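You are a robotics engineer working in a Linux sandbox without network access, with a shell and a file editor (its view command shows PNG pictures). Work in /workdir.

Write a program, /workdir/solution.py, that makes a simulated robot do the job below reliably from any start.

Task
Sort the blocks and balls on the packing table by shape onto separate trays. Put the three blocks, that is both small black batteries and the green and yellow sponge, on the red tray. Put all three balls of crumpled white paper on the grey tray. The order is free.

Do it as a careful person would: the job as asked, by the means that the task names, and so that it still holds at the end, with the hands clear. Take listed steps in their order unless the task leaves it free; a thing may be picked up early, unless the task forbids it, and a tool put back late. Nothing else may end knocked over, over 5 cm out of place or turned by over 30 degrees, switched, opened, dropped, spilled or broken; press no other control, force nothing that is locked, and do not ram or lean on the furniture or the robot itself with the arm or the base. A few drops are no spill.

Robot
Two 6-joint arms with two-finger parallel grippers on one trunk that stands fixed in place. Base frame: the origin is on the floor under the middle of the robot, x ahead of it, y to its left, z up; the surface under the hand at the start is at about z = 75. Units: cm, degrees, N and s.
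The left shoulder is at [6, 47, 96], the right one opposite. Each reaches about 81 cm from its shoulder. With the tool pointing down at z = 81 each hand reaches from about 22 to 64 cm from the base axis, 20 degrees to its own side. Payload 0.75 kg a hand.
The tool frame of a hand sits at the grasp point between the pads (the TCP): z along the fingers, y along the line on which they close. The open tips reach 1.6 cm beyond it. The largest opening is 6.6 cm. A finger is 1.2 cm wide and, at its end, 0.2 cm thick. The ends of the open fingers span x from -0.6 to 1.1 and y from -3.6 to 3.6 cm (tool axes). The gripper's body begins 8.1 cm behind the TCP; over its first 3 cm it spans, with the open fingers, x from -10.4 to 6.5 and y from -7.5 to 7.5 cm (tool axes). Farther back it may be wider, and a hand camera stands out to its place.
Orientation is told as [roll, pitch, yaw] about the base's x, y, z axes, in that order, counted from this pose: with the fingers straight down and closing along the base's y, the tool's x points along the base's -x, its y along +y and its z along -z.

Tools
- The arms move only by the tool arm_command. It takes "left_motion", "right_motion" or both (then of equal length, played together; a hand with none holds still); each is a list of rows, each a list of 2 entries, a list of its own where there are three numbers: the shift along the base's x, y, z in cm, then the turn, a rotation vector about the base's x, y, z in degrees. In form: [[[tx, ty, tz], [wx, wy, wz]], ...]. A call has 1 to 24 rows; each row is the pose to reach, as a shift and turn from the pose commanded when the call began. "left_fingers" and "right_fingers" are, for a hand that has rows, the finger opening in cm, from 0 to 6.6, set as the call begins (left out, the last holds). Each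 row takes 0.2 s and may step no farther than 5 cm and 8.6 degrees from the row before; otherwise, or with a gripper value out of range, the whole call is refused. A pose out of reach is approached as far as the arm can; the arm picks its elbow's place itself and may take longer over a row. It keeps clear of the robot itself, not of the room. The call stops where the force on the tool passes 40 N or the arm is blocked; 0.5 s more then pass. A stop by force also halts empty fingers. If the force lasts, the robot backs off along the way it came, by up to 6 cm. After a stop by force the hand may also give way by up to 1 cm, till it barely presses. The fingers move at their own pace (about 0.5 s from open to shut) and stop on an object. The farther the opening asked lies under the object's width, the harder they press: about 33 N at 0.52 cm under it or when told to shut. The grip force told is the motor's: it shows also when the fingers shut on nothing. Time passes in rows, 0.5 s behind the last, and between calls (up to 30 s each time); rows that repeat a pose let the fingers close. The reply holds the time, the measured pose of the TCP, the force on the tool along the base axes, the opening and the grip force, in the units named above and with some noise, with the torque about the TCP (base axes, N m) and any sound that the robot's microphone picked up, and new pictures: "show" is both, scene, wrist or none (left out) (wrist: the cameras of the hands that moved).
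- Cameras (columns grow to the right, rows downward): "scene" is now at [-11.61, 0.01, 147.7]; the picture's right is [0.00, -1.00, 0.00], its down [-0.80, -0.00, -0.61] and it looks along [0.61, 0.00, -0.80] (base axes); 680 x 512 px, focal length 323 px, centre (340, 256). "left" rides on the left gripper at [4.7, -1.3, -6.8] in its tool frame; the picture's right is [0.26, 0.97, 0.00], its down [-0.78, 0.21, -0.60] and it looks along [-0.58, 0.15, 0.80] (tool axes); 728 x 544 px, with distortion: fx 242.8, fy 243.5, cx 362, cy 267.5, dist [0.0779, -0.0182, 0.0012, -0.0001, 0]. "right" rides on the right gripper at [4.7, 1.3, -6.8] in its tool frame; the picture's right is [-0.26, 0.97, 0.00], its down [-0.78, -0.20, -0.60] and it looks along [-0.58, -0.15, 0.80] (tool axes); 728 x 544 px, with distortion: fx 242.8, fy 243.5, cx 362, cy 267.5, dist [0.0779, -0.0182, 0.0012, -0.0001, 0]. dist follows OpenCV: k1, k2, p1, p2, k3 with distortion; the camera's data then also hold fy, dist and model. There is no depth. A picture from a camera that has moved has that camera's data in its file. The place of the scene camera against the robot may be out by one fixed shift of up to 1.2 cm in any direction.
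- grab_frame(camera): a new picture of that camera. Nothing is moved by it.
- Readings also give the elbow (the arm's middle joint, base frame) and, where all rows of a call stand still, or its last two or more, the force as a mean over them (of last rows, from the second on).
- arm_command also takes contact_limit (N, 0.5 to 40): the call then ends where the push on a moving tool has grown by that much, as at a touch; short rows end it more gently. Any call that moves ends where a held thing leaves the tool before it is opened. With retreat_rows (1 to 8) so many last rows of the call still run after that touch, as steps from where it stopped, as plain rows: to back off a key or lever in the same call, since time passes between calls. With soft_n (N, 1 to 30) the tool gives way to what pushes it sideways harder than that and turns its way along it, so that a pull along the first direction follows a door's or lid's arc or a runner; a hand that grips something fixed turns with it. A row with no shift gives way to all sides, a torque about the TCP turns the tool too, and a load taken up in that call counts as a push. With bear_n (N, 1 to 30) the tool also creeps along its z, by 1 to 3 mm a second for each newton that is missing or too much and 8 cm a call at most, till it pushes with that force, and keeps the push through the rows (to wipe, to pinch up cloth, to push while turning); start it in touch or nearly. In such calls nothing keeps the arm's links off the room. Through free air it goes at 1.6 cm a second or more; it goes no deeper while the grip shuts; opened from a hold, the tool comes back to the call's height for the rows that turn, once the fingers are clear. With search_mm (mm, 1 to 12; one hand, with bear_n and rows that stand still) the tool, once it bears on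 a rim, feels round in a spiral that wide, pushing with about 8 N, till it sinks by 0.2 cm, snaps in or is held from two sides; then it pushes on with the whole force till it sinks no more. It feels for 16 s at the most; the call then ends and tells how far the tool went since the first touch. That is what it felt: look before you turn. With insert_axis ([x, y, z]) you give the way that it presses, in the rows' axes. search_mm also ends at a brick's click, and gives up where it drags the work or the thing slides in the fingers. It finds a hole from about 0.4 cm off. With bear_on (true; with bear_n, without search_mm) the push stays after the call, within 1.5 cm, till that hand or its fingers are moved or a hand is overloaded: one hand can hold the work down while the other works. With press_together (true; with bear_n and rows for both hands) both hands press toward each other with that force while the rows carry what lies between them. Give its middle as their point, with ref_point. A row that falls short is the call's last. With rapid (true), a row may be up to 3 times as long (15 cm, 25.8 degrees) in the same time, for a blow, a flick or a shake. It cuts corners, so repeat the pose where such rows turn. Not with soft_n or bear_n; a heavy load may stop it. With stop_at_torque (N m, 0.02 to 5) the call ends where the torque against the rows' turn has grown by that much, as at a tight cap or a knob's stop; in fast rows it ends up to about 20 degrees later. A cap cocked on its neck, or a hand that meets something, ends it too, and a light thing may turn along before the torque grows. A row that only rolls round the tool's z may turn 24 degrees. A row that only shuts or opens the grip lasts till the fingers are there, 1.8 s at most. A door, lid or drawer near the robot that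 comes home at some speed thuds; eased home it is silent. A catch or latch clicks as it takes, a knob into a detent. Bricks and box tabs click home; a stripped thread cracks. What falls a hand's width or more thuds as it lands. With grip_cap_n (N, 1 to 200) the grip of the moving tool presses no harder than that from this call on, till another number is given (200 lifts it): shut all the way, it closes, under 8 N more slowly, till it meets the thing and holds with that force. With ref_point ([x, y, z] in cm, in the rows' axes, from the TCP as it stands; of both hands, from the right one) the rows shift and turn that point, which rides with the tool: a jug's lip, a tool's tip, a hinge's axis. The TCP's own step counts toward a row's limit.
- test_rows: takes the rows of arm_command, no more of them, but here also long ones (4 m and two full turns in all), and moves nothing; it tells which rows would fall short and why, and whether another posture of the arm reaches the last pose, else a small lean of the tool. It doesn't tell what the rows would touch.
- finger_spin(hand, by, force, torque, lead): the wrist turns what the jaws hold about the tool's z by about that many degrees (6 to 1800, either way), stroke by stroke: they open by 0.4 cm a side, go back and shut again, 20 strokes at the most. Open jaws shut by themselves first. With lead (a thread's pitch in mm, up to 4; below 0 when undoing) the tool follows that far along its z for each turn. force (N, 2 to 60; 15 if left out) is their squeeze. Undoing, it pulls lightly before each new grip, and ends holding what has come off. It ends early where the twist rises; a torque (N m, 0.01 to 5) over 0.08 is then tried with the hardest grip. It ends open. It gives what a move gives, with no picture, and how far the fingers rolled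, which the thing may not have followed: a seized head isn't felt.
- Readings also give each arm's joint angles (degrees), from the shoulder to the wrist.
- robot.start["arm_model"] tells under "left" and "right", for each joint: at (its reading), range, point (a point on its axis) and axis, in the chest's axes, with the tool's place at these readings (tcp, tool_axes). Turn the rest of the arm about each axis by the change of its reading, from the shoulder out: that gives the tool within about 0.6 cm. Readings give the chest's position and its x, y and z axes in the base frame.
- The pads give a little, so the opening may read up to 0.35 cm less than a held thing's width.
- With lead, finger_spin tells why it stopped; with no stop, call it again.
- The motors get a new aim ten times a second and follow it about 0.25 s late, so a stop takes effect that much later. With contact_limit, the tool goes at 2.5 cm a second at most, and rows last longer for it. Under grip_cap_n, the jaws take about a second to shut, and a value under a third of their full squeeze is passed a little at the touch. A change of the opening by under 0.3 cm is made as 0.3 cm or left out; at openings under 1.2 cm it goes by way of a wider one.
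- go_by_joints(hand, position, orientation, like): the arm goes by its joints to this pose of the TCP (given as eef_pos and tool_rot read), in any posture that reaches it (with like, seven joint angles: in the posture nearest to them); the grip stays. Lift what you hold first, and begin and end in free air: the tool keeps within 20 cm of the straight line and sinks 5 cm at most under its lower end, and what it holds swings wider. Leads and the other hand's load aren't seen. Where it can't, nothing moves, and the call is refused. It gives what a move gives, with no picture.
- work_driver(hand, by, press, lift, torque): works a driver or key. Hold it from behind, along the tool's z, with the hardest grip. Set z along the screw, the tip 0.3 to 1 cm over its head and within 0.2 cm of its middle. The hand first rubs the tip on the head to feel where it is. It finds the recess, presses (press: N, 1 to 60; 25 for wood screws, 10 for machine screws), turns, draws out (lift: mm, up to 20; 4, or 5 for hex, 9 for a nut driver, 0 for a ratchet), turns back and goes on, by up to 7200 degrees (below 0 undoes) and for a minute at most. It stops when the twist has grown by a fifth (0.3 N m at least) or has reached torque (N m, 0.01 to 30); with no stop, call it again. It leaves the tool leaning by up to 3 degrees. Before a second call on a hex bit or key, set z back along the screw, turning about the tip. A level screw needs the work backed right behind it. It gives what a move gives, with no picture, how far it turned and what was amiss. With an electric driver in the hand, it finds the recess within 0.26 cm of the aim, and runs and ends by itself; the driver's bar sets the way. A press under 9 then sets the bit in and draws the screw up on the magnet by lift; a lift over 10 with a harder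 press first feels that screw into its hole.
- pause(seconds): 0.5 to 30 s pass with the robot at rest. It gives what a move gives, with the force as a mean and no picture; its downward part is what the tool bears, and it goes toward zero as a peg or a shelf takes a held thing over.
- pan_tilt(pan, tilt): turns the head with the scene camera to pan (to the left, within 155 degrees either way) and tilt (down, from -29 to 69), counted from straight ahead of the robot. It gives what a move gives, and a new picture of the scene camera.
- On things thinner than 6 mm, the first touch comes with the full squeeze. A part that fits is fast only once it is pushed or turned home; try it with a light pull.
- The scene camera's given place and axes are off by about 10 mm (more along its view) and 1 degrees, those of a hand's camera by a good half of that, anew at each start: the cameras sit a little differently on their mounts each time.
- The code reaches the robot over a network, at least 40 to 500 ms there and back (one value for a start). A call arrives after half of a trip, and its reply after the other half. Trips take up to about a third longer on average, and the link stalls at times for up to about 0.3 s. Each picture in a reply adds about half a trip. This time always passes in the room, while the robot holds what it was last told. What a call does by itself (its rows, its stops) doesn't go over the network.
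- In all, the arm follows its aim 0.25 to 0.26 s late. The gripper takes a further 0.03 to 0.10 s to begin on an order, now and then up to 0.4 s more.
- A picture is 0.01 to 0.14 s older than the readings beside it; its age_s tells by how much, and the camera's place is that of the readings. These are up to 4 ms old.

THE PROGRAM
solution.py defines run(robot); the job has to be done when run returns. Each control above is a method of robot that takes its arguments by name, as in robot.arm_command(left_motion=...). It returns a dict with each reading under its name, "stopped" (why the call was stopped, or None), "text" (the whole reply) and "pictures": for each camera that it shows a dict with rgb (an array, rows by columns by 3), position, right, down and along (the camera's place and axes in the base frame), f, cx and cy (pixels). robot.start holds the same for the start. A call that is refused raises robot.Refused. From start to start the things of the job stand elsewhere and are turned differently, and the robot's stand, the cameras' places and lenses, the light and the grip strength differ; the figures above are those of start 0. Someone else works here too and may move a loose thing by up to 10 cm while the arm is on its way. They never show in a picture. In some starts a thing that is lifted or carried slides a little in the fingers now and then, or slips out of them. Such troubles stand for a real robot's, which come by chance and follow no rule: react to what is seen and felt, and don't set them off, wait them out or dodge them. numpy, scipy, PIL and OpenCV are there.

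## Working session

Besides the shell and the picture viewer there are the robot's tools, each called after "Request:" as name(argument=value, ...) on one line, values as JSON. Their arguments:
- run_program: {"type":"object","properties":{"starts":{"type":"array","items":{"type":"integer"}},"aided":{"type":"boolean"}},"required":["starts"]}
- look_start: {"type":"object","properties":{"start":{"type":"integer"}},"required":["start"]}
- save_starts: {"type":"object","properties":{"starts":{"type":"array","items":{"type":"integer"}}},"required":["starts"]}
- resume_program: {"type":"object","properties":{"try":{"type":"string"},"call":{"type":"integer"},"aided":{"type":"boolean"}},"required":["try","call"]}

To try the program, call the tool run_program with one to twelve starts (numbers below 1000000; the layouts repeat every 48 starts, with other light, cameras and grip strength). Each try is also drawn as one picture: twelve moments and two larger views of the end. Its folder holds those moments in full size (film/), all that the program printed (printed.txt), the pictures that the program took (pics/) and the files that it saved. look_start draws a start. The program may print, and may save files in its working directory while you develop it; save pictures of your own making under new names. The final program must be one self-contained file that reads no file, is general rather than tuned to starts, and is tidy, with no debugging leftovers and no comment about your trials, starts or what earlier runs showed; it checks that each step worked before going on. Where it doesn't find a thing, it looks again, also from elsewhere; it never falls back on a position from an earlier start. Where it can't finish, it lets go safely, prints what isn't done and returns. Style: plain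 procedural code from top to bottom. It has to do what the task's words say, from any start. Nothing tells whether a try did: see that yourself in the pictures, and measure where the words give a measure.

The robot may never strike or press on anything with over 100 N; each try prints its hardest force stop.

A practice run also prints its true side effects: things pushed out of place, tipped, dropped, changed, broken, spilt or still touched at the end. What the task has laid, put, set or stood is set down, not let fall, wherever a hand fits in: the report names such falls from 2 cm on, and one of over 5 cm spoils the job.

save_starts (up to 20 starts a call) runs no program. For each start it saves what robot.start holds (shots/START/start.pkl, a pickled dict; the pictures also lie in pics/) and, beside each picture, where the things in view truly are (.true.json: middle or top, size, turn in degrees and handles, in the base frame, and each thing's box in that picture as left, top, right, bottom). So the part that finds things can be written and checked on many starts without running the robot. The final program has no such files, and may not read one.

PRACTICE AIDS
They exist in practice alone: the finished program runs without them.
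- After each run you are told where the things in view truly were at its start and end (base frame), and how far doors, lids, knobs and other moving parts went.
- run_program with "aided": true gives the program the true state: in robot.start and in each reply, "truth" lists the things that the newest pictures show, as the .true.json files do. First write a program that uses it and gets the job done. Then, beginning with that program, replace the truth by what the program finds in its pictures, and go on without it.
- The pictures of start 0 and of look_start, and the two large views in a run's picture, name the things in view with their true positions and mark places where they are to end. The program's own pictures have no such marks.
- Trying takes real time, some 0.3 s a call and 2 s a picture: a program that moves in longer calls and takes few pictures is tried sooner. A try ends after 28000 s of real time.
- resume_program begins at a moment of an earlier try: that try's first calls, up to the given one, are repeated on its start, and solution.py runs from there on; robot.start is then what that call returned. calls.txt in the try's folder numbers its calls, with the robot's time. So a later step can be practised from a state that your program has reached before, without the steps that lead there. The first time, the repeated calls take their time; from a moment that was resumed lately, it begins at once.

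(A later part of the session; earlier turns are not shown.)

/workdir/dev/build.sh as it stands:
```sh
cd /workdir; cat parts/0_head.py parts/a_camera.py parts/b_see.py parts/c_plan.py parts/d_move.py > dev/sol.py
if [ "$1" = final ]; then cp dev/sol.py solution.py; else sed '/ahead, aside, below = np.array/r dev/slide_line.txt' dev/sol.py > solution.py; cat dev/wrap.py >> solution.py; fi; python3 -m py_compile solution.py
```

```bash
cd /workdir && cp old10/solution.py solution.py; for s in 1027 1033 1023 1012 1019 1022; do echo == $s; grep -E "^(PLAN|RELEASE|TAKE|SET_DOWN)" runs/053_start$s/trace.txt | cut -c1-200; done; echo; grep -n -B6 -A6 -i "force" runs/053_start1033/trace.txt | cut -c1-170 | head -40
```

```text
== 1027
PLAN sponge[30.92, -21.43]y56 s4.0 v1.00 c69/5 right o2.4 grip [56.0, 0.0, 0.0] put [56.8, -8.7] [35.0, 16.0, 0.0]
TAKE ([31.45, -23.04, 77.28], [53.0, 8.0, -0.0])
RELEASE 54.4 [35.0, 13.0, -0.0] [[77.6, 77.4, 79.3], [78.3, 78.0, 79.7], [79.7, 77.0, 78.6], [81.2, 77.0, 78.6]]
SET_DOWN True
== 1033
PLAN sponge[28.1, -21.35]y-57 s4.0 v1.00 c67/5 right o2.4 grip [123.0, 28.0, 0.0] put [62.7, -1.9] [29.0, 36.0, 0.0]
TAKE ([29.88, -23.67, 78.57], [128.0, 28.0, 0.0])
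RELEASE 60.6 [29.0, 33.0, -1.0] [[79.5, 78.5, 81.0], [80.12, 79.1, 81.3], [81.68, 77.0, 78.6], [83.12, 77.0, 78.6]]
SET_DOWN True
== 1023
PLAN sponge[37.37, -30.09]y-74 s4.0 v1.00 c75/4 right o2.4 grip [106.0, 24.0, 0.0] put [65.4, -11.3] [23.0, 30.0, 0.0]
TAKE ([41.89, -31.63, 78.29], [112.0, 24.0, -0.0])
RELEASE 63.6 [23.0, 27.0, -1.0] [[78.73, 77.3, 79.4], [79.23, 77.5, 79.5], [80.77, 77.0, 78.6], [82.21, 77.0, 78.6]]
SET_DOWN True
PLAN sponge[66.43, -12.37]y19 s4.0 v0.98 c55/7 right o2.4 grip [19.0, 26.0, 0.0] put [36.0, -12.0] [60.0, 26.0, 0.0]
TAKE None
== 1012
PLAN sponge[39.82, -31.29]y-51 s4.0 v0.99 c73/5 right o2.4 grip [129.0, 30.0, 0.0] put [62.5, -1.1] [31.0, 38.0, 0.0]
TAKE ([41.62, -33.07, 77.78], [128.0, 30.0, -0.0])
RELEASE 59.7 [30.0, 35.0, -1.0] [[78.04, 77.3, 79.2], [78.55, 77.7, 79.7], [80.1, 77.0, 78.6], [81.58, 77.0, 78.6]]
SET_DOWN True
== 1019
PLAN sponge[38.31, -41.88]y28 s4.0 v1.00 c78/5 right o2.4 grip [28.0, 8.0, 0.0] put [59.6, -11.5] [45.0, 18.0, 0.0]
TAKE ([36.25, -42.39, 77.89], [29.0, 8.0, -0.0])
RELEASE 57.0 [45.0, 16.0, 0.0] [[78.18, 77.6, 79.7], [78.84, 78.2, 80.2], [80.25, 77.4, 79.4], [81.81, 77.0, 78.6]]
SET_DOWN True
== 1022
PLAN sponge[45.39, -39.21]y1 s4.0 v0.99 c84/7 right o2.4 grip [1.0, 4.0, 0.0] put [55.6, -13.0] [38.0, 6.0, 0.0]
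TAKE ([43.14, -38.81, 78.03], [1.0, 5.0, 0.0])
RELEASE 53.0 [38.0, 3.0, 0.0] [[78.83, 77.1, 78.9], [79.18, 77.4, 79.3], [80.86, 77.0, 78.6], [82.4, 77.0, 78.6]]
SET_DOWN True
PLAN sponge[54.69, -12.75]y41 s4.0 v0.98 c65/4 right o2.4 grip [41.0, 16.0, 0.0] put [42.0, -36.0] [-30.0, 22.0, 0.0]
TAKE ([53.39, -14.12, 77.88], [36.0, 12.0, -0.0])
RELEASE 39.2 [-30.0, 21.0, -2.0] [[77.72, 77.0, 79.0], [78.36, 77.6, 79.7], [79.87, 76.6, 78.2], [81.38, 76.6, 78.2]]
SET_DOWN True
PLAN sponge[41.37, -37.55]y-25 s4.0 v1.00 c73/6 right o2.4 grip [-25.0, 10.0, 0.0] put [58.3, -13.0] [38.0, 12.0, 0.0]
TAKE ([40.2, -36.29, 77.89], [-39.0, 10.0, -0.0])
RELEASE 55.7 [38.0, 10.0, 0.0] [[78.55, 77.3, 79.0], [78.91, 77.7, 79.4], [80.59, 77.4, 79.3], [82.26, 77.0, 78.6]]
SET_DOWN True

128-  #97 r 1 [0.0, 0.0, 0.7]  -> [60.67, -3.97, 80.12] [29.0, 34.0, -1.0] F [-3.0, -4.0, -9.0] w 3.72 4.9  
129-  #98 grab_frame {'camera': 'right'}
130-  #99 r 3 [0.0, 0.0, 0.0] {'right_fingers': 6.6} -> [60.69, -3.92, 80.3] [29.0, 34.0, -1.0] F [0.0, -1.0, -9.0] w 6.6 0.1  
131-  #100 r 1 [0.0, 0.0, 0.8]  -> [60.72, -3.95, 81.03] [29.0, 34.0, -1.0] F [-3.0, -3.0, -9.0] w 6.6 0.0  
132-  #101 r 1 [0.0, 0.0, 0.7]  -> [60.73, -3.92, 81.68] [29.0, 34.0, -1.0] F [-3.0, -2.0, -9.0] w 6.6 0.1  
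133-  #102 grab_frame {'camera': 'right'}
134:  #103 r 3 [0.0, 0.0, 0.0] {'right_fingers': 5.8} -> [60.84, -3.75, 82.21] [29.0, 34.0, -0.0] F [1.0, -1.0, 0.0] w 5.7 0.1 stopped in row 3 (right hand): the force on
135-  #104 r 3 [0.0, 0.0, 0.0] {'right_fingers': 6.6} -> [60.83, -3.71, 82.22] [29.0, 34.0, -0.0] F [-10.0, -9.0, 0.0] w 6.6 0.2  
136-  #105 r 1 [0.0, 0.0, 0.8]  -> [60.74, -3.76, 82.29] [29.0, 34.0, -0.0] F [-12.0, -10.0, -2.0] w 6.6 0.0  
137-  #106 r 1 [0.0, 0.0, 0.8]  -> [60.63, -3.93, 82.24] [29.0, 33.0, -0.0] F [-12.0, -9.0, -6.0] w 6.6 0.0  
138-  #107 r 1 [0.0, 0.0, 0.8]  -> [60.53, -4.0, 82.35] [29.0, 33.0, -1.0] F [-6.0, -5.0, -8.0] w 6.6 0.0  
139-  #108 r 1 [0.0, 0.0, 0.8]  -> [60.64, -3.92, 83.12] [29.0, 33.0, -1.0] F [-6.0, -5.0, -8.0] w 6.6 0.0  
140-  #109 grab_frame {'camera': 'right'}
```

```bash
cd /workdir && awk '/^TAKE/{p=1} p' runs/053_start1023/trace.txt | cut -c1-150 | tail -48
```

```text
  #135 grab_frame {'camera': 'right'}
SLIDE 1.0 [8.72, -0.01, -1.57, -0.1, 0.0, 0.63, -0.42] [19.3, 2.8] ([66.5, -12.3, 77.0], 22, 78.6)
  #136 r 2 [0.6, 0.2, 0.2]  -> [60.0, -15.33, 79.36] [22.0, 28.0, 0.0] F [-19.0, -13.0, 4.0] w 6.6 0.1  
  #137 grab_frame {'camera': 'right'}
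SLIDE 1.0 [8.08, 0.02, 0.02, -0.1, 0.0, 0.1, -0.69] [24.2, 3.6] ([66.5, -12.3, 77.0], 22, 78.6)
  #138 r 2 [0.6, 0.3, -0.1]  -> [60.61, -14.97, 79.31] [22.0, 29.0, 0.0] F [-20.0, -12.0, 3.0] w 6.6 0.1  
  #139 r 1 [0.0, -0.2, -0.0]  -> [60.51, -15.04, 79.18] [22.0, 28.0, -0.0] F [-20.0, -12.0, 4.0] w 6.6 0.1  
  #140 grab_frame {'camera': 'right'}
SLIDE 1.0 [7.32, -0.08, 0.03, -0.1, 0.0, -0.21, -0.54] [26.8, 3.6] ([66.5, -12.3, 77.0], 22, 78.6)
  #141 r 2 [0.6, 0.2, 0.1]  -> [61.04, -14.79, 79.31] [22.0, 28.0, -0.0] F [-22.0, -13.0, 3.0] w 6.6 0.1  
  #142 r 1 [0.1, -0.2, -0.0]  -> [61.22, -15.03, 79.31] [22.0, 28.0, 0.0] F [-8.0, -4.0, 4.0] w 6.6 0.0  
  #143 r 1 [-0.2, 0.2, -0.0]  -> [61.23, -15.03, 79.31] [22.0, 28.0, 0.0] F [-10.0, -8.0, 3.0] w 6.6 0.1  
  #144 r 1 [-0.2, 0.2, -0.0]  -> [61.23, -14.67, 79.35] [22.0, 29.0, -0.0] F [2.0, 0.0, 3.0] w 6.6 0.1  
  #145 r 1 [-0.1, -0.3, -0.1]  -> [61.02, -14.76, 79.02] [22.0, 28.0, 0.0] F [5.0, 3.0, 1.0] w 6.6 0.2  
  #146 r 1 [0.1, -0.2, 0.3]  -> [61.02, -15.01, 78.87] [23.0, 28.0, -0.0] F [10.0, 7.0, -0.0] w 6.6 0.0  
  #147 grab_frame {'camera': 'right'}
SLIDE 1.0 [6.99, 0.11, -0.89, -0.1, 0.0, 0.14, -0.16] [29.0, 4.2] ([66.5, -12.3, 77.0], 22, 78.6)
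  #148 r 2 [0.6, 0.3, 0.5]  -> [61.5, -14.93, 79.76] [22.0, 28.0, -0.0] F [-22.0, -14.0, 3.0] w 6.6 0.1  
  #149 r 1 [-0.0, 0.3, -0.4]  -> [61.59, -14.75, 79.39] [22.0, 28.0, 0.0] F [-20.0, -14.0, 3.0] w 6.6 0.0  
  #150 grab_frame {'camera': 'right'}
SLIDE 1.0 [6.0, 0.08, 0.92, -0.1, 0.0, -0.35, -0.72] [32.4, 3.8] ([66.5, -12.3, 77.0], 22, 78.6)
  #151 r 2 [0.6, 0.3, -0.1]  -> [62.07, -14.25, 79.22] [23.0, 28.0, -0.0] F [-23.0, -13.0, 3.0] w 6.6 0.1  
  #152 r 1 [0.1, -0.3, 0.1]  -> [62.19, -14.28, 79.26] [23.0, 28.0, 0.0] F [8.0, 6.0, 3.0] w 6.6 0.0  
  #153 r 1 [-0.0, -0.2, 0.0]  -> [62.12, -14.62, 78.89] [22.0, 28.0, 0.0] F [12.0, 8.0, 2.0] w 6.6 0.1  
  #154 r 1 [-0.0, 0.3, 0.4]  -> [61.92, -14.77, 78.62] [22.0, 27.0, -0.0] F [-13.0, -9.0, -2.0] w 6.6 0.0  
  #155 r 1 [0.2, 0.4, 0.7]  -> [61.94, -14.38, 78.98] [22.0, 28.0, -0.0] F [-12.0, -8.0, -2.0] w 6.6 0.1  
  #156 r 1 [0.2, -0.1, 0.3]  -> [62.08, -14.21, 79.18] [23.0, 28.0, 0.0] F [4.0, 3.0, -2.0] w 6.6 0.1  
  #157 r 1 [0.1, -0.3, 0.1]  -> [62.29, -14.42, 79.23] [23.0, 28.0, 0.0] F [18.0, 12.0, -3.0] w 6.6 0.1  
  #158 grab_frame {'camera': 'right'}
SLIDE 1.0 [5.34, 0.14, 0.23, -0.1, 0.0, 0.11, -0.44] [35.4, 3.9] ([66.6, -12.1, 77.0], 22, 78.6)
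  #159 r 2 [0.5, 0.4, 0.2]  -> [62.9, -14.13, 80.63] [23.0, 29.0, 0.0] F [-21.0, -13.0, 2.0] w 6.6 0.0  
  #160 r 2 [-0.1, 0.1, -1.3]  -> [62.9, -13.96, 79.76] [23.0, 29.0, 0.0] F [-21.0, -13.0, 4.0] w 6.6 0.5  
  #161 grab_frame {'camera': 'right'}
SLIDE 1.0 [4.14, 0.04, 0.33, -0.1, 0.0, -0.44, -0.8] [40.2, 3.3] ([66.6, -12.1, 77.1], 22, 78.9)
  #162 r 2 [0.6, 0.3, -0.2]  -> [63.52, -13.72, 79.59] [23.0, 28.0, -0.0] F [-26.0, -16.0, 3.0] w 6.6 0.4  
  #163 grab_frame {'camera': 'right'}
SLIDE 1.0 [3.96, -0.11, -0.95, -0.1, 0.0, 0.51, -0.64] [39.8, 4.0] ([66.8, -12.0, 77.2], 21, 79.1)
  #164 r 6 [-3.0, -1.2, -0.0]  -> [60.37, -15.16, 77.61] [22.0, 26.0, -0.0] F [23.0, 14.0, -6.0] w 6.6 0.0  
  #165 r 2 [0.1, 0.4, 1.9]  -> [60.4, -14.8, 79.17] [22.0, 28.0, -0.0] F [23.0, 12.0, -7.0] w 6.6 0.1  
  #166 grab_frame {'camera': 'right'}
SLIDE 1.0 [7.7, 0.3, -2.38, 0.04, 0.0, 0.39, 2.67] [0.0, 0.0] ([63.9, -10.6, 77.0], -78, 78.6)
  #167 r 5 [-2.8, -1.0, 0.0]  -> [57.6, -15.73, 79.42] [22.0, 28.0, -0.0] F [20.0, 13.0, -7.0] w 6.6 0.1  
TAKE None
  #168 r 5 [0.0, 0.0, 8.6]  -> [57.58, -15.71, 87.41] [22.0, 27.0, -0.0] F [-2.0, -3.0, -8.0] w 6.6 0.0  
  #169 r 6 [-19.6, -8.0, 7.6]  -> [38.91, -23.24, 97.11] [31.0, 7.0, 1.0] F [13.0, 9.0, 1.0] w 6.6 0.0  
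  #170 r 8 [-5.9, -28.8, 5.9] {'right_fingers': 6.6} -> [32.55, -51.76, 103.44] [1.0, -0.0, 0.0] F [1.0, -1.0, -9.0] w 6.6 0.0  
  #171 grab_frame {'camera': 'scene'}
SURVEY ({'red': [67.4, -13.6, 10.0], 'grey': [64.6, 12.1, -4.2]}, 11, 'todo', ['battery[26.55, -13.39]y-63 s4.0 v0.97 c33/4', 'battery[31.76, 12.01]y8
```

```bash
cd /workdir && sh dev/build.sh final && cmp solution.py runs/049_start1022/solution.py && echo same
```

```text
same
```

Request:
run_program(starts=[1034,1035,1036,1037,1038,1039,1040,1041,1042,1043,1044,1045], aided=false)

```text
start 1034: the program ran to its end; ended at 370 s after 269 calls; force stops 0; side effects: none; picture: runs/054_start1034/film.png
truly, at the start (base frame, cm): printer battery middle [27.0, -14.2, 76.5], turned -15.0 degrees; red tray top [60.0, -5.0, 75.3], turned -90.0 degrees; printer battery middle [24.6, 13.1, 76.5], turned 3.0 degrees; sponge middle [37.0, -33.8, 76.6]; crumpled wrapper middle [24.0, 24.7, 77.0], turned -85.0 degrees; grey tray top [58.0, 16.5, 75.4], turned -90.0 degrees; paper ball middle [25.2, 3.8, 77.2], turned 130.0 degrees; paper ball middle [35.1, 43.6, 77.2], turned 152.0 degrees; green pass sticker middle [50.0, 30.1, 75.1], turned -90.0 degrees; green pass sticker middle [55.0, 30.5, 75.1], turned -80.0 degrees; sticker sheet middle [55.0, 30.5, 75.0], turned -86.0 degrees; parcel scale tare button middle [48.7, 44.1, 76.9], slid to -0.0 (shut 0.0, open 0.2); grey tray middle [58.0, 16.5, 76.5], turned -90.0 degrees; green pass sticker middle [60.0, 30.8, 75.1], turned -70.0 degrees; marker pen middle [71.0, 32.0, 75.9], turned -70.0 degrees; parcel scale middle [59.5, 51.5, 75.9], turned -90.0 degrees
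truly, at the end (base frame, cm): printer battery middle [50.1, -10.1, 76.9], turned -94.0 degrees; red tray top [60.0, -5.0, 75.3], turned -90.0 degrees; printer battery middle [53.5, 0.2, 76.9], turned -48.0 degrees; sponge middle [60.0, -6.2, 77.0]; crumpled wrapper middle [53.6, 13.7, 77.4], turned -7.0 degrees; grey tray top [58.0, 16.5, 75.4], turned -90.0 degrees; paper ball middle [52.6, 20.7, 77.7], turned 113.0 degrees; paper ball middle [60.2, 21.1, 77.7], turned 86.0 degrees; mailer box right flap middle [61.7, -47.4, 82.6], turned to 152.0 degrees (shut 0.0, open 180.0); parcel scale middle [59.5, 51.5, 75.9], turned -90.0 degrees; green pass sticker middle [50.0, 30.2, 75.1], turned -90.0 degrees; long wrapped lamp middle [61.8, -41.1, 77.4], turned -88.0 degrees; long wrapped lamp middle [61.1, -36.5, 77.4], turned -88.0 degrees; short wrapped lamp middle [59.3, -32.3, 77.4], turned -88.0 degrees; green pass sticker middle [55.0, 30.5, 75.1], turned -80.0 degrees; sticker sheet middle [55.0, 30.5, 75.0], turned -86.0 degrees
truly, parts that move: parcel scale tare button slides from 0 (shut) to 2 (open) mm: -0 at the start, -0 to -0 on the way, -0 at the end; mailer box left flap turns from 0 (shut) to 180 (open) degrees: 180.1 at the start, 180.1 to 180.1 on the way, 180.1 at the end; mailer box right flap turns from 0 (shut) to 180 (open) degrees: 152 at the start, 152 to 152 on the way, 152 at the end; mailer box lid turns from 0 (shut) to 180 (open) degrees: 180.4 at the start, 180.4 to 180.4 on the way, 180.4 at the end
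Done: the blocks are on the red tray, the balls on the grey tray.

start 1035: the program ran to its end; ended at 431 s after 256 calls; force stops 0; side effects: none; picture: runs/054_start1035/film.png
truly, at the start (base frame, cm): printer battery middle [28.5, -21.8, 76.5], turned -13.0 degrees; red tray top [65.0, -10.0, 75.3], turned -90.0 degrees; printer battery middle [46.5, 7.2, 76.5], turned 162.0 degrees; sponge middle [40.4, -32.0, 76.6]; crumpled wrapper middle [33.3, 13.1, 77.0], turned -87.0 degrees; grey tray top [63.0, 11.5, 75.4], turned -90.0 degrees; paper ball middle [39.1, -1.2, 77.2], turned 172.0 degrees; paper ball middle [31.5, 31.8, 77.2], turned 43.0 degrees; green pass sticker middle [55.0, 25.1, 75.1], turned -90.0 degrees; grey tray middle [63.0, 11.5, 76.5], turned -90.0 degrees; green pass sticker middle [60.0, 25.5, 75.1], turned -80.0 degrees; sticker sheet middle [60.0, 25.5, 75.0], turned -86.0 degrees; green pass sticker middle [65.0, 25.8, 75.1], turned -70.0 degrees
truly, at the end (base frame, cm): printer battery middle [53.1, -14.7, 76.9], turned -1.0 degrees; red tray top [65.0, -10.0, 75.3], turned -90.0 degrees; printer battery middle [56.1, -5.0, 76.9], turned 126.0 degrees; sponge middle [62.6, -11.1, 77.0]; crumpled wrapper middle [57.1, 8.7, 77.4], turned -34.0 degrees; grey tray top [62.8, 12.0, 75.4], turned -90.0 degrees; paper ball middle [65.6, 15.0, 77.7], turned -172.0 degrees; paper ball middle [56.0, 17.4, 77.7], turned -2.0 degrees; mailer box right flap middle [66.7, -52.4, 82.6], turned to 152.0 degrees (shut 0.0, open 180.0); parcel scale middle [64.5, 46.5, 75.9], turned -90.0 degrees; long wrapped lamp middle [66.8, -46.1, 77.4], turned -88.0 degrees; short wrapped lamp middle [64.3, -37.3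, 77.4], turned -88.0 degrees; long wrapped lamp middle [66.1, -41.5, 77.4], turned -88.0 degrees; mailer box middle [66.0, -39.2, 78.0], turned -88.0 degrees
truly, parts that move: mailer box right flap turns from 0 (shut) to 180 (open) degrees: 152 at the start, 152 to 152 on the way, 152 at the end; mailer box left flap turns from 0 (shut) to 180 (open) degrees: 180.1 at the start, 180.1 to 180.1 on the way, 180.1 at the end; parcel scale tare button slides from 0 (shut) to 2 (open) mm: -0 at the start, -0 to -0 on the way, -0 at the end; mailer box lid turns from 0 (shut) to 180 (open) degrees: 180.4 at the start, 180.4 to 180.4 on the way, 180.4 at the end
Done: the blocks are on the red tray, the balls on the grey tray.

start 1036: the program ran to its end; ended at 374 s after 232 calls; force stops 0; side effects: none; picture: runs/054_start1036/film.png
truly, at the start (base frame, cm): printer battery middle [37.4, -24.4, 76.5], turned -93.0 degrees; red tray top [60.0, -15.0, 75.3], turned -90.0 degrees; printer battery middle [33.9, 0.2, 76.5], turned -13.0 degrees; sponge middle [26.1, -33.6, 76.6]; crumpled wrapper middle [23.5, 18.0, 77.0], turned 108.0 degrees; grey tray top [58.0, 6.5, 75.4], turned -90.0 degrees; paper ball middle [27.4, -8.6, 77.2], turned 113.0 degrees; paper ball middle [30.4, 31.8, 77.2], turned -99.0 degrees; green pass sticker middle [50.0, 20.1, 75.1], turned -90.0 degrees; green pass sticker middle [55.0, 20.5, 75.1], turned -80.0 degrees; sticker sheet middle [55.0, 20.5, 75.0], turned -86.0 degrees; grey tray middle [58.0, 6.5, 76.5], turned -90.0 degrees; parcel scale tare button middle [48.8, 34.0, 76.9], slid to -0.0 (shut 0.0, open 0.2); green pass sticker middle [60.0, 20.8, 75.1], turned -70.0 degrees; mailer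 box left flap middle [60.7, -30.4, 80.8], turned to 180.1 degrees (shut 0.0, open 180.0); red tray middle [60.0, -15.0, 77.5], turned -90.0 degrees
truly, at the end (base frame, cm): printer battery middle [62.2, -16.5, 76.9], turned -63.0 degrees; red tray top [60.0, -15.0, 75.3], turned -90.0 degrees; printer battery middle [50.6, -9.7, 76.9], turned -78.0 degrees; sponge middle [50.5, -19.4, 77.0]; crumpled wrapper middle [53.6, 11.3, 77.4], turned 161.0 degrees; grey tray top [57.5, 6.9, 75.4], turned -91.0 degrees; paper ball middle [61.6, 9.4, 77.7], turned 167.0 degrees; paper ball middle [52.3, 3.0, 77.7], turned -128.0 degrees; mailer box right flap middle [61.7, -57.4, 82.6], turned to 152.0 degrees (shut 0.0, open 180.0); parcel scale tare button middle [48.8, 34.0, 76.9], slid to -0.0 (shut 0.0, open 0.2); short wrapped lamp middle [59.3, -42.3, 77.4], turned -88.0 degrees; long wrapped lamp middle [61.1, -46.5, 77.4], turned -88.0 degrees; long wrapped lamp middle [61.8, -51.2, 77.4], turned -88.0 degrees; mailer box middle [60.9, -44.2, 78.0], turned -88.0 degrees; parcel scale middle [59.5, 41.5, 75.9], turned -90.0 degrees; long wrapped lamp middle [60.6, -37.3, 77.4], turned -89.0 degrees
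truly, parts that move: parcel scale tare button slides from 0 (shut) to 2 (open) mm: -0 at the start, -0 to -0 on the way, -0 at the end; mailer box left flap turns from 0 (shut) to 180 (open) degrees: 180.1 at the start, 180.1 to 180.1 on the way, 180.1 at the end; mailer box right flap turns from 0 (shut) to 180 (open) degrees: 152 at the start, 152 to 152 on the way, 152 at the end; mailer box lid turns from 0 (shut) to 180 (open) degrees: 180.4 at the start, 180.4 to 180.4 on the way, 180.4 at the end
Done: the blocks are on the red tray, the balls on the grey tray.

start 1037: the program ran to its end; ended at 384 s after 259 calls; force stops 0; side effects: none; picture: runs/054_start1037/film.png
truly, at the start (base frame, cm): printer battery middle [24.7, -19.7, 76.5], turned -155.0 degrees; red tray top [60.0, -10.0, 75.3], turned -90.0 degrees; printer battery middle [29.7, 4.3, 76.5], turned -103.0 degrees; sponge middle [33.6, -34.4, 76.6]; crumpled wrapper middle [35.2, 26.0, 77.0], turned 167.0 degrees; grey tray top [58.0, 11.5, 75.4], turned -90.0 degrees; paper ball middle [32.5, -4.9, 77.2], turned -5.0 degrees; paper ball middle [23.8, 23.8, 77.2], turned 101.0 degrees; red tray middle [60.0, -10.0, 77.5], turned -90.0 degrees; mailer box left flap middle [60.7, -25.4, 80.8], turned to 180.1 degrees (shut 0.0, open 180.0); green pass sticker middle [50.0, 25.1, 75.1], turned -90.0 degrees; green pass sticker middle [55.0, 25.5, 75.1], turned -80.0 degrees; sticker sheet middle [55.0, 25.5, 75.0], turned -86.0 degrees; long wrapped lamp middle [60.6, -32.3, 77.4], turned -89.0 degrees; grey tray middle [58.0, 11.5, 76.5], turned -90.0 degrees; short wrapped lamp middle [59.3, -37.3, 77.4], turned -88.0 degrees
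truly, at the end (base frame, cm): printer battery middle [48.8, -14.3, 76.9], turned 178.0 degrees; red tray top [60.0, -10.0, 75.3], turned -90.0 degrees; printer battery middle [51.1, -4.8, 76.9], turned -62.0 degrees; sponge middle [58.9, -11.9, 77.0]; crumpled wrapper middle [63.9, 15.6, 77.4], turned 146.0 degrees; grey tray top [58.0, 11.5, 75.4], turned -90.0 degrees; paper ball middle [52.5, 8.4, 77.7], turned -6.0 degrees; paper ball middle [52.8, 15.6, 77.7], turned 61.0 degrees; mailer box right flap middle [61.7, -52.4, 82.6], turned to 152.0 degrees (shut 0.0, open 180.0); parcel scale middle [59.5, 46.5, 75.9], turned -90.0 degrees; long wrapped lamp middle [61.8, -46.2, 77.4], turned -88.0 degrees; long wrapped lamp middle [61.1, -41.5, 77.4], turned -88.0 degrees; short wrapped lamp middle [59.3, -37.3, 77.4], turned -88.0 degrees; mailer box middle [60.9, -39.2, 78.0], turned -88.0 degrees; green pass sticker middle [50.0, 25.1, 75.1], turned -90.0 degrees; long wrapped lamp middle [60.6, -32.3, 77.4], turned -89.0 degrees
truly, parts that move: mailer box left flap turns from 0 (shut) to 180 (open) degrees: 180.1 at the start, 180.1 to 180.1 on the way, 180.1 at the end; mailer box right flap turns from 0 (shut) to 180 (open) degrees: 152 at the start, 152 to 152 on the way, 152 at the end; parcel scale tare button slides from 0 (shut) to 2 (open) mm: -0 at the start, -0 to -0 on the way, -0 at the end
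Done: the blocks are on the red tray, the balls on the grey tray.

start 1038: the program ran to its end; ended at 366 s after 237 calls; force stops 0; side effects: sponge was let fall 2 cm into its place; picture: runs/054_start1038/film.png
truly, at the start (base frame, cm): printer battery middle [32.4, -3.5, 76.5], turned -136.0 degrees; red tray top [65.0, 0.0, 75.3], turned -90.0 degrees; printer battery middle [45.4, 18.5, 76.5], turned 44.0 degrees; sponge middle [44.1, -28.3, 76.6]; crumpled wrapper middle [28.8, 27.7, 77.0], turned -176.0 degrees; grey tray top [63.0, 21.5, 75.4], turned -90.0 degrees; paper ball middle [32.1, 15.4, 77.2], turned 41.0 degrees; paper ball middle [29.5, 37.2, 77.2], turned 15.0 degrees; green pass sticker middle [55.0, 35.1, 75.1], turned -90.0 degrees; parcel scale tare button middle [53.8, 49.0, 76.9], slid to -0.0 (shut 0.0, open 0.2); green pass sticker middle [60.0, 35.5, 75.1], turned -80.0 degrees; sticker sheet middle [60.0, 35.5, 75.0], turned -86.0 degrees; green pass sticker middle [65.0, 35.8, 75.1], turned -70.0 degrees; grey tray middle [63.0, 21.5, 76.5], turned -90.0 degrees; parcel scale middle [64.5, 56.5, 75.9], turned -90.0 degrees; marker pen middle [76.0, 37.0, 75.9], turned -70.0 degrees
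truly, at the end (base frame, cm): printer battery middle [62.3, 3.2, 76.9], turned -118.0 degrees; red tray top [64.7, 0.5, 75.3], turned -91.0 degrees; printer battery middle [53.8, 6.6, 76.9], turned 92.0 degrees; sponge middle [55.6, -4.1, 77.0]; crumpled wrapper middle [58.3, 18.7, 77.4], turned 166.0 degrees; grey tray top [63.0, 21.7, 75.4], turned -90.0 degrees; paper ball middle [65.8, 26.0, 77.7], turned 39.0 degrees; paper ball middle [56.8, 26.7, 77.7], turned -18.0 degrees; green pass sticker middle [55.0, 35.1, 75.1], turned -90.0 degrees; mailer box right flap middle [66.7, -42.4, 82.6], turned to 152.0 degrees (shut 0.0, open 180.0); parcel scale middle [64.5, 56.5, 75.9], turned -90.0 degrees; green pass sticker middle [60.0, 35.5, 75.1], turned -80.0 degrees; sticker sheet middle [60.0, 35.5, 75.0], turned -86.0 degrees
truly, parts that move: parcel scale tare button slides from 0 (shut) to 2 (open) mm: -0 at the start, -0 to -0 on the way, -0 at the end; mailer box right flap turns from 0 (shut) to 180 (open) degrees: 152 at the start, 152 to 152 on the way, 152 at the end; mailer box left flap turns from 0 (shut) to 180 (open) degrees: 180.1 at the start, 180.1 to 180.1 on the way, 180.1 at the end
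Done: the blocks are on the red tray, the balls on the grey tray.

start 1039: the program ran to its end; ended at 336 s after 240 calls; force stops 0; side effects: none; picture: runs/054_start1039/film.png
truly, at the start (base frame, cm): printer battery middle [26.9, -21.3, 76.5], turned 15.0 degrees; red tray top [60.0, -5.0, 75.3], turned -90.0 degrees; printer battery middle [23.6, 4.5, 76.5], turned 6.0 degrees; sponge middle [36.6, -28.3, 76.6]; crumpled wrapper middle [27.7, 15.1, 77.0], turned 136.0 degrees; grey tray top [58.0, 16.5, 75.4], turned -90.0 degrees; paper ball middle [31.7, 0.2, 77.2], turned 135.0 degrees; paper ball middle [36.9, 30.9, 77.2], turned -50.0 degrees; green pass sticker middle [50.0, 30.1, 75.1], turned -90.0 degrees; grey tray middle [58.0, 16.5, 76.5], turned -90.0 degrees; green pass sticker middle [55.0, 30.5, 75.1], turned -80.0 degrees; sticker sheet middle [55.0, 30.5, 75.0], turned -86.0 degrees; mailer box left flap middle [60.7, -20.4, 80.8], turned to 180.1 degrees (shut 0.0, open 180.0); red tray middle [60.0, -5.0, 77.5], turned -90.0 degrees; green pass sticker middle [60.0, 30.8, 75.1], turned -70.0 degrees; long wrapped lamp middle [60.6, -27.3, 77.4], turned -89.0 degrees
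truly, at the end (base frame, cm): printer battery middle [50.3, -1.2, 76.9], turned -66.0 degrees; red tray top [60.0, -5.0, 75.3], turned -90.0 degrees; printer battery middle [49.4, -9.8, 76.9], turned -94.0 degrees; sponge middle [58.4, -6.7, 77.0]; crumpled wrapper middle [53.0, 13.7, 77.4], turned 169.0 degrees; grey tray top [58.0, 16.5, 75.4], turned -90.0 degrees; paper ball middle [59.2, 20.7, 77.7], turned 135.0 degrees; paper ball middle [51.2, 21.2, 77.7], turned -87.0 degrees; parcel scale tare button middle [48.8, 44.0, 76.9], slid to -0.0 (shut 0.0, open 0.2); mailer box right flap middle [61.7, -47.4, 82.6], turned to 152.0 degrees (shut 0.0, open 180.0); parcel scale middle [59.5, 51.5, 75.9], turned -90.0 degrees; green pass sticker middle [50.0, 30.1, 75.1], turned -90.0 degrees; long wrapped lamp middle [61.8, -41.2, 77.4], turned -88.0 degrees; long wrapped lamp middle [61.1, -36.5, 77.4], turned -88.0 degrees; green pass sticker middle [55.0, 30.5, 75.1], turned -80.0 degrees; sticker sheet middle [55.0, 30.5, 75.0], turned -86.0 degrees
truly, parts that move: mailer box left flap turns from 0 (shut) to 180 (open) degrees: 180.1 at the start, 180.1 to 180.1 on the way, 180.1 at the end; mailer box right flap turns from 0 (shut) to 180 (open) degrees: 152 at the start, 152 to 152 on the way, 152 at the end; parcel scale tare button slides from 0 (shut) to 2 (open) mm: -0 at the start, -0 to -0 on the way, -0 at the end
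Done: the blocks are on the red tray, the balls on the grey tray.

start 1040: the program ran to its end; ended at 407 s after 234 calls; force stops 0; side effects: none; picture: runs/054_start1040/film.png
truly, at the start (base frame, cm): printer battery middle [25.2, -26.3, 76.5], turned 3.0 degrees; red tray top [55.0, -10.0, 75.3], turned -90.0 degrees; printer battery middle [28.5, 4.2, 76.5], turned 77.0 degrees; sponge middle [34.0, -35.7, 76.6]; crumpled wrapper middle [28.9, 23.3, 77.0], turned 11.0 degrees; grey tray top [53.0, 11.5, 75.4], turned -90.0 degrees; paper ball middle [28.9, -5.5, 77.2], turned -14.0 degrees; paper ball middle [26.9, 32.9, 77.2], turned 40.0 degrees; green pass sticker middle [45.0, 25.1, 75.1], turned -90.0 degrees; green pass sticker middle [50.0, 25.5, 75.1], turned -80.0 degrees; sticker sheet middle [50.0, 25.5, 75.0], turned -86.0 degrees; grey tray middle [53.0, 11.5, 76.5], turned -90.0 degrees; parcel scale tare button middle [43.8, 39.0, 76.9], slid to -0.0 (shut 0.0, open 0.2); green pass sticker middle [55.0, 25.8, 75.1], turned -70.0 degrees; mailer box left flap middle [55.7, -25.4, 80.8], turned to 180.1 degrees (shut 0.0, open 180.0); red tray middle [55.0, -10.0, 77.5], turned -90.0 degrees
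truly, at the end (base frame, cm): printer battery middle [44.9, -14.2, 76.9], turned -77.0 degrees; red tray top [55.0, -10.0, 75.3], turned -90.0 degrees; printer battery middle [44.7, -5.7, 76.9], turned 134.0 degrees; sponge middle [55.7, -12.5, 77.0]; crumpled wrapper middle [48.2, 7.7, 77.4], turned -2.0 degrees; grey tray top [53.0, 11.5, 75.4], turned -90.0 degrees; paper ball middle [56.1, 14.6, 77.7], turned -3.0 degrees; paper ball middle [48.7, 15.3, 77.7], turned 14.0 degrees; mailer box right flap middle [56.7, -52.4, 82.6], turned to 152.0 degrees (shut 0.0, open 180.0); parcel scale tare button middle [43.8, 39.0, 76.9], slid to -0.0 (shut 0.0, open 0.2); parcel scale middle [54.5, 46.5, 75.9], turned -90.0 degrees; long wrapped lamp middle [56.8, -46.2, 77.4], turned -88.0 degrees; long wrapped lamp middle [56.1, -41.5, 77.4], turned -88.0 degrees; short wrapped lamp middle [54.3, -37.3, 77.4], turned -88.0 degrees; mailer box middle [55.9, -39.2, 78.0], turned -88.0 degrees; long wrapped lamp middle [55.6, -32.3, 77.4], turned -89.0 degrees
truly, parts that move: parcel scale tare button slides from 0 (shut) to 2 (open) mm: -0 at the start, -0 to -0 on the way, -0 at the end; mailer box left flap turns from 0 (shut) to 180 (open) degrees: 180.1 at the start, 180.1 to 180.1 on the way, 180.1 at the end; mailer box right flap turns from 0 (shut) to 180 (open) degrees: 152 at the start, 152 to 152 on the way, 152 at the end
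Done: the blocks are on the red tray, the balls on the grey tray.

start 1041: the program ran to its end; ended at 369 s after 234 calls; force stops 0; side effects: none; picture: runs/054_start1041/film.png
truly, at the start (base frame, cm): printer battery middle [24.8, -17.2, 76.5], turned -83.0 degrees; red tray top [55.0, -10.0, 75.3], turned -90.0 degrees; printer battery middle [21.8, 6.3, 76.5], turned -155.0 degrees; sponge middle [26.9, -39.4, 76.6]; crumpled wrapper middle [33.0, 13.6, 77.0], turned 134.0 degrees; grey tray top [53.0, 11.5, 75.4], turned -90.0 degrees; paper ball middle [33.8, -6.5, 77.2], turned -77.0 degrees; paper ball middle [27.3, 34.0, 77.2], turned 170.0 degrees; green pass sticker middle [45.0, 25.1, 75.1], turned -90.0 degrees; grey tray middle [53.0, 11.5, 76.5], turned -90.0 degrees; green pass sticker middle [50.0, 25.5, 75.1], turned -80.0 degrees; sticker sheet middle [50.0, 25.5, 75.0], turned -86.0 degrees; parcel scale tare button middle [43.7, 39.1, 76.9], slid to -0.0 (shut 0.0, open 0.2); green pass sticker middle [55.0, 25.8, 75.1], turned -70.0 degrees; mailer box left flap middle [55.7, -25.4, 80.8], turned to 180.1 degrees (shut 0.0, open 180.0); red tray middle [55.0, -10.0, 77.5], turned -90.0 degrees
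truly, at the end (base frame, cm): printer battery middle [44.5, -5.2, 76.9], turned -47.0 degrees; red tray top [55.0, -10.0, 75.3], turned -90.0 degrees; printer battery middle [57.6, -12.3, 76.9], turned 117.0 degrees; sponge middle [46.1, -13.8, 77.0]; crumpled wrapper middle [48.5, 8.8, 77.4], turned 177.0 degrees; grey tray top [53.0, 11.5, 75.4], turned -90.0 degrees; paper ball middle [55.2, 16.2, 77.7], turned -95.0 degrees; paper ball middle [47.1, 16.8, 77.7], turned 126.0 degrees; parcel scale tare button middle [43.7, 39.1, 76.9], slid to -0.0 (shut 0.0, open 0.2); mailer box right flap middle [56.7, -52.4, 82.6], turned to 152.0 degrees (shut 0.0, open 180.0); parcel scale middle [54.5, 46.5, 75.9], turned -90.0 degrees; long wrapped lamp middle [56.8, -46.1, 77.4], turned -88.0 degrees; long wrapped lamp middle [56.1, -41.5, 77.4], turned -88.0 degrees; short wrapped lamp middle [54.3, -37.3, 77.4], turned -88.0 degrees; mailer box middle [56.0, -39.2, 78.0], turned -88.0 degrees; long wrapped lamp middle [55.6, -32.3, 77.4], turned -89.0 degrees
truly, parts that move: parcel scale tare button slides from 0 (shut) to 2 (open) mm: -0 at the start, -0 to -0 on the way, -0 at the end; mailer box left flap turns from 0 (shut) to 180 (open) degrees: 180.1 at the start, 180.1 to 180.1 on the way, 180.1 at the end; mailer box right flap turns from 0 (shut) to 180 (open) degrees: 152 at the start, 152 to 152 on the way, 152 at the end; mailer box lid turns from 0 (shut) to 180 (open) degrees: 180.4 at the start, 180.4 to 180.4 on the way, 180.4 at the end
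Done: the blocks are on the red tray, the balls on the grey tray.

start 1042: the program ran to its end; ended at 388 s after 238 calls; force stops 0; side effects: none; picture: runs/054_start1042/film.png
truly, at the start (base frame, cm): printer battery middle [26.9, -14.4, 76.5], turned -10.0 degrees; red tray top [60.9, -18.7, 75.3], turned 80.0 degrees; printer battery middle [25.3, -1.2, 76.5], turned -106.0 degrees; sponge middle [44.3, -42.9, 76.6]; crumpled wrapper middle [29.1, 12.7, 77.0], turned 22.0 degrees; grey tray top [58.0, 6.5, 75.4], turned -90.0 degrees; paper ball middle [35.3, -4.4, 77.2], turned 33.0 degrees; paper ball middle [26.0, 22.8, 77.2], turned -105.0 degrees; mailer box left flap middle [60.7, -30.4, 80.8], turned to 180.1 degrees (shut 0.0, open 180.0); red tray middle [60.9, -18.7, 77.5], turned 80.0 degrees; green pass sticker middle [50.0, 20.1, 75.1], turned -90.0 degrees; long wrapped lamp middle [60.6, -37.3, 77.4], turned -89.0 degrees; grey tray middle [58.0, 6.5, 76.5], turned -90.0 degrees; green pass sticker middle [55.0, 20.5, 75.1], turned -80.0 degrees; sticker sheet middle [55.0, 20.5, 75.0], turned -86.0 degrees; short wrapped lamp middle [59.3, -42.3, 77.4], turned -88.0 degrees
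truly, at the end (base frame, cm): printer battery middle [51.0, -19.8, 76.9], turned -63.0 degrees; red tray top [60.9, -18.7, 75.3], turned 80.0 degrees; printer battery middle [52.5, -11.9, 76.9], turned 86.0 degrees; sponge middle [61.1, -15.8, 77.0]; crumpled wrapper middle [54.1, 4.1, 77.4], turned -30.0 degrees; grey tray top [58.0, 6.5, 75.4], turned -90.0 degrees; paper ball middle [60.4, 9.7, 77.7], turned 46.0 degrees; paper ball middle [53.8, 10.6, 77.7], turned -121.0 degrees; mailer box right flap middle [61.7, -57.4, 82.6], turned to 152.0 degrees (shut 0.0, open 180.0); short wrapped lamp middle [59.3, -42.3, 77.4], turned -88.0 degrees; long wrapped lamp middle [61.1, -46.5, 77.4], turned -88.0 degrees; long wrapped lamp middle [61.8, -51.2, 77.4], turned -88.0 degrees; parcel scale middle [59.5, 41.5, 75.9], turned -90.0 degrees; mailer box middle [60.9, -44.2, 78.0], turned -88.0 degrees; long wrapped lamp middle [60.6, -37.3, 77.4], turned -89.0 degrees; mailer box left flap middle [60.7, -30.4, 80.8], turned to 180.1 degrees (shut 0.0, open 180.0)
truly, parts that move: mailer box left flap turns from 0 (shut) to 180 (open) degrees: 180.1 at the start, 180.1 to 180.1 on the way, 180.1 at the end; mailer box right flap turns from 0 (shut) to 180 (open) degrees: 152 at the start, 152 to 152 on the way, 152 at the end; parcel scale tare button slides from 0 (shut) to 2 (open) mm: -0 at the start, -0 to -0 on the way, -0 at the end; mailer box lid turns from 0 (shut) to 180 (open) degrees: 180.4 at the start, 180.4 to 180.4 on the way, 180.4 at the end
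Done: the blocks are on the red tray, the balls on the grey tray.

start 1043: the program ran to its end; ended at 441 s after 326 calls; force stops 0; side effects: none; picture: runs/054_start1043/film.png
truly, at the start (base frame, cm): printer battery middle [38.8, -22.7, 76.5], turned -179.0 degrees; red tray top [60.0, -10.0, 75.3], turned -90.0 degrees; printer battery middle [41.1, 9.1, 76.5], turned -96.0 degrees; sponge middle [26.2, -26.4, 76.6]; crumpled wrapper middle [23.1, 15.9, 77.0], turned -68.0 degrees; grey tray top [58.0, 11.5, 75.4], turned -90.0 degrees; paper ball middle [31.8, -2.4, 77.2], turned -47.0 degrees; paper ball middle [38.3, 30.5, 77.2], turned 104.0 degrees; green pass sticker middle [50.0, 25.1, 75.1], turned -90.0 degrees; red tray middle [60.0, -10.0, 77.5], turned -90.0 degrees; mailer box left flap middle [60.7, -25.4, 80.8], turned to 180.1 degrees (shut 0.0, open 180.0); green pass sticker middle [55.0, 25.5, 75.1], turned -80.0 degrees; sticker sheet middle [55.0, 25.5, 75.0], turned -86.0 degrees; grey tray middle [58.0, 11.5, 76.5], turned -90.0 degrees; long wrapped lamp middle [60.6, -32.3, 77.4], turned -89.0 degrees; green pass sticker middle [60.0, 25.8, 75.1], turned -70.0 degrees
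truly, at the end (base frame, cm): printer battery middle [63.3, -12.4, 76.9], turned 118.0 degrees; red tray top [60.0, -10.0, 75.3], turned -90.0 degrees; printer battery middle [49.9, -6.2, 76.9], turned 118.0 degrees; sponge middle [50.4, -14.9, 77.0]; crumpled wrapper middle [53.6, 16.9, 77.4], turned -15.0 degrees; grey tray top [58.0, 11.5, 75.4], turned -90.0 degrees; paper ball middle [62.4, 15.1, 77.7], turned -41.0 degrees; paper ball middle [52.1, 7.9, 77.7], turned 147.0 degrees; mailer box right flap middle [61.7, -52.4, 82.6], turned to 152.0 degrees (shut 0.0, open 180.0); parcel scale middle [59.5, 46.5, 75.9], turned -90.0 degrees; long wrapped lamp middle [61.8, -46.1, 77.4], turned -88.0 degrees; long wrapped lamp middle [61.1, -41.5, 77.4], turned -88.0 degrees; short wrapped lamp middle [59.3, -37.3, 77.4], turned -88.0 degrees; mailer box middle [61.0, -39.2, 78.0], turned -88.0 degrees; green pass sticker middle [50.0, 25.2, 75.1], turned -90.0 degrees; long wrapped lamp middle [60.6, -32.3, 77.4], turned -89.0 degrees
truly, parts that move: mailer box left flap turns from 0 (shut) to 180 (open) degrees: 180.1 at the start, 180.1 to 180.1 on the way, 180.1 at the end; mailer box right flap turns from 0 (shut) to 180 (open) degrees: 152 at the start, 152 to 152 on the way, 152 at the end; parcel scale tare button slides from 0 (shut) to 2 (open) mm: -0 at the start, -0 to -0 on the way, -0 at the end; mailer box lid turns from 0 (shut) to 180 (open) degrees: 180.4 at the start, 180.4 to 180.4 on the way, 180.4 at the end
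Done: the blocks are on the red tray, the balls on the grey tray.

start 1044: the program ran to its end; ended at 410 s after 238 calls; force stops 0; side effects: none; picture: runs/054_start1044/film.png
truly, at the start (base frame, cm): printer battery middle [34.4, -32.1, 76.5], turned 168.0 degrees; red tray top [60.0, -15.0, 75.3], turned -90.0 degrees; printer battery middle [23.5, 6.1, 76.5], turned 101.0 degrees; sponge middle [44.4, -43.9, 76.6]; crumpled wrapper middle [36.2, 8.0, 77.0], turned -23.0 degrees; grey tray top [58.0, 6.5, 75.4], turned -90.0 degrees; paper ball middle [31.1, -2.1, 77.2], turned 37.0 degrees; paper ball middle [36.5, 33.1, 77.2], turned -6.0 degrees; red tray middle [60.0, -15.0, 77.5], turned -90.0 degrees; mailer box left flap middle [60.7, -30.4, 80.8], turned to 180.1 degrees (shut 0.0, open 180.0); green pass sticker middle [50.0, 20.1, 75.1], turned -90.0 degrees; grey tray middle [58.0, 6.5, 76.5], turned -90.0 degrees; long wrapped lamp middle [60.6, -37.3, 77.4], turned -89.0 degrees; green pass sticker middle [55.0, 20.5, 75.1], turned -80.0 degrees; sticker sheet middle [55.0, 20.5, 75.0], turned -86.0 degrees
truly, at the end (base frame, cm): printer battery middle [50.0, -10.7, 76.9], turned 91.0 degrees; red tray top [60.0, -15.0, 75.3], turned -90.0 degrees; printer battery middle [49.6, -18.0, 76.9], turned -180.0 degrees; sponge middle [58.8, -17.3, 77.0]; crumpled wrapper middle [53.6, 3.0, 77.4], turned -20.0 degrees; grey tray top [58.0, 6.5, 75.4], turned -90.0 degrees; paper ball middle [63.0, 9.1, 77.7], turned 43.0 degrees; paper ball middle [52.5, 10.6, 77.7], turned -50.0 degrees; mailer box right flap middle [61.7, -57.4, 82.6], turned to 152.0 degrees (shut 0.0, open 180.0); short wrapped lamp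 middle [59.3, -42.3, 77.4], turned -88.0 degrees; long wrapped lamp middle [61.1, -46.5, 77.4], turned -88.0 degrees; long wrapped lamp middle [61.8, -51.1, 77.4], turned -88.0 degrees; parcel scale middle [59.5, 41.5, 75.9], turned -90.0 degrees; mailer box middle [61.0, -44.2, 78.0], turned -88.0 degrees; long wrapped lamp middle [60.6, -37.3, 77.4], turned -89.0 degrees; mailer box left flap middle [60.7, -30.4, 80.8], turned to 180.1 degrees (shut 0.0, open 180.0)
truly, parts that move: mailer box left flap turns from 0 (shut) to 180 (open) degrees: 180.1 at the start, 180.1 to 180.1 on the way, 180.1 at the end; mailer box right flap turns from 0 (shut) to 180 (open) degrees: 152 at the start, 152 to 152 on the way, 152 at the end; parcel scale tare button slides from 0 (shut) to 2 (open) mm: -0 at the start, -0 to -0 on the way, -0 at the end; mailer box lid turns from 0 (shut) to 180 (open) degrees: 180.4 at the start, 180.4 to 180.4 on the way, 180.4 at the end
Done: the blocks are on the red tray, the balls on the grey tray.

start 1045: the program ran to its end; ended at 351 s after 228 calls; force stops 0; side effects: none; picture: runs/054_start1045/film.png
truly, at the start (base frame, cm): printer battery middle [25.7, -28.3, 76.5], turned 121.0 degrees; red tray top [53.6, -21.1, 75.3], turned 89.0 degrees; printer battery middle [38.5, 4.4, 76.5], turned -63.0 degrees; sponge middle [27.7, -43.3, 76.6]; crumpled wrapper middle [27.1, 17.5, 77.0], turned -126.0 degrees; grey tray top [58.0, 6.5, 75.4], turned -90.0 degrees; paper ball middle [27.6, 0.1, 77.2], turned -157.0 degrees; paper ball middle [40.0, 23.9, 77.2], turned -10.0 degrees; green pass sticker middle [50.0, 20.1, 75.1], turned -90.0 degrees; green pass sticker middle [55.0, 20.5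, 75.1], turned -80.0 degrees; sticker sheet middle [55.0, 20.5, 75.0], turned -86.0 degrees; grey tray middle [58.0, 6.5, 76.5], turned -90.0 degrees; parcel scale tare button middle [48.8, 34.0, 76.9], slid to -0.0 (shut 0.0, open 0.2); green pass sticker middle [60.0, 20.8, 75.1], turned -70.0 degrees; red tray middle [53.6, -21.1, 77.5], turned 89.0 degrees; mailer box left flap middle [60.7, -30.4, 80.8], turned to 180.1 degrees (shut 0.0, open 180.0)
truly, at the end (base frame, cm): printer battery middle [47.3, -24.6, 76.9], turned 117.0 degrees; red tray top [53.6, -21.1, 75.3], turned 89.0 degrees; printer battery middle [58.4, -16.8, 76.9], turned -62.0 degrees; sponge middle [44.0, -18.1, 77.0]; crumpled wrapper middle [64.7, 9.2, 77.4], turned -27.0 degrees; grey tray top [58.0, 6.5, 75.4], turned -90.0 degrees; paper ball middle [52.6, 11.1, 77.7], turned -163.0 degrees; paper ball middle [53.3, 3.6, 77.7], turned -20.0 degrees; mailer box right flap middle [61.7, -57.4, 82.6], turned to 152.0 degrees (shut 0.0, open 180.0); short wrapped lamp middle [59.3, -42.3, 77.4], turned -88.0 degrees; long wrapped lamp middle [61.1, -46.5, 77.4], turned -88.0 degrees; parcel scale middle [59.5, 41.5, 75.9], turned -90.0 degrees; long wrapped lamp middle [61.8, -51.2, 77.4], turned -88.0 degrees; mailer box middle [60.9, -44.2, 78.0], turned -88.0 degrees; long wrapped lamp middle [60.6, -37.3, 77.4], turned -89.0 degrees; mailer box left flap middle [60.7, -30.4, 80.8], turned to 180.1 degrees (shut 0.0, open 180.0)
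truly, parts that move: parcel scale tare button slides from 0 (shut) to 2 (open) mm: -0 at the start, -0 to -0 on the way, -0 at the end; mailer box left flap turns from 0 (shut) to 180 (open) degrees: 180.1 at the start, 180.1 to 180.1 on the way, 180.1 at the end; mailer box right flap turns from 0 (shut) to 180 (open) degrees: 152 at the start, 152 to 152 on the way, 152 at the end; mailer box lid turns from 0 (shut) to 180 (open) degrees: 180.4 at the start, 180.4 to 180.4 on the way, 180.4 at the end
Done: the blocks are on the red tray, the balls on the grey tray.
```

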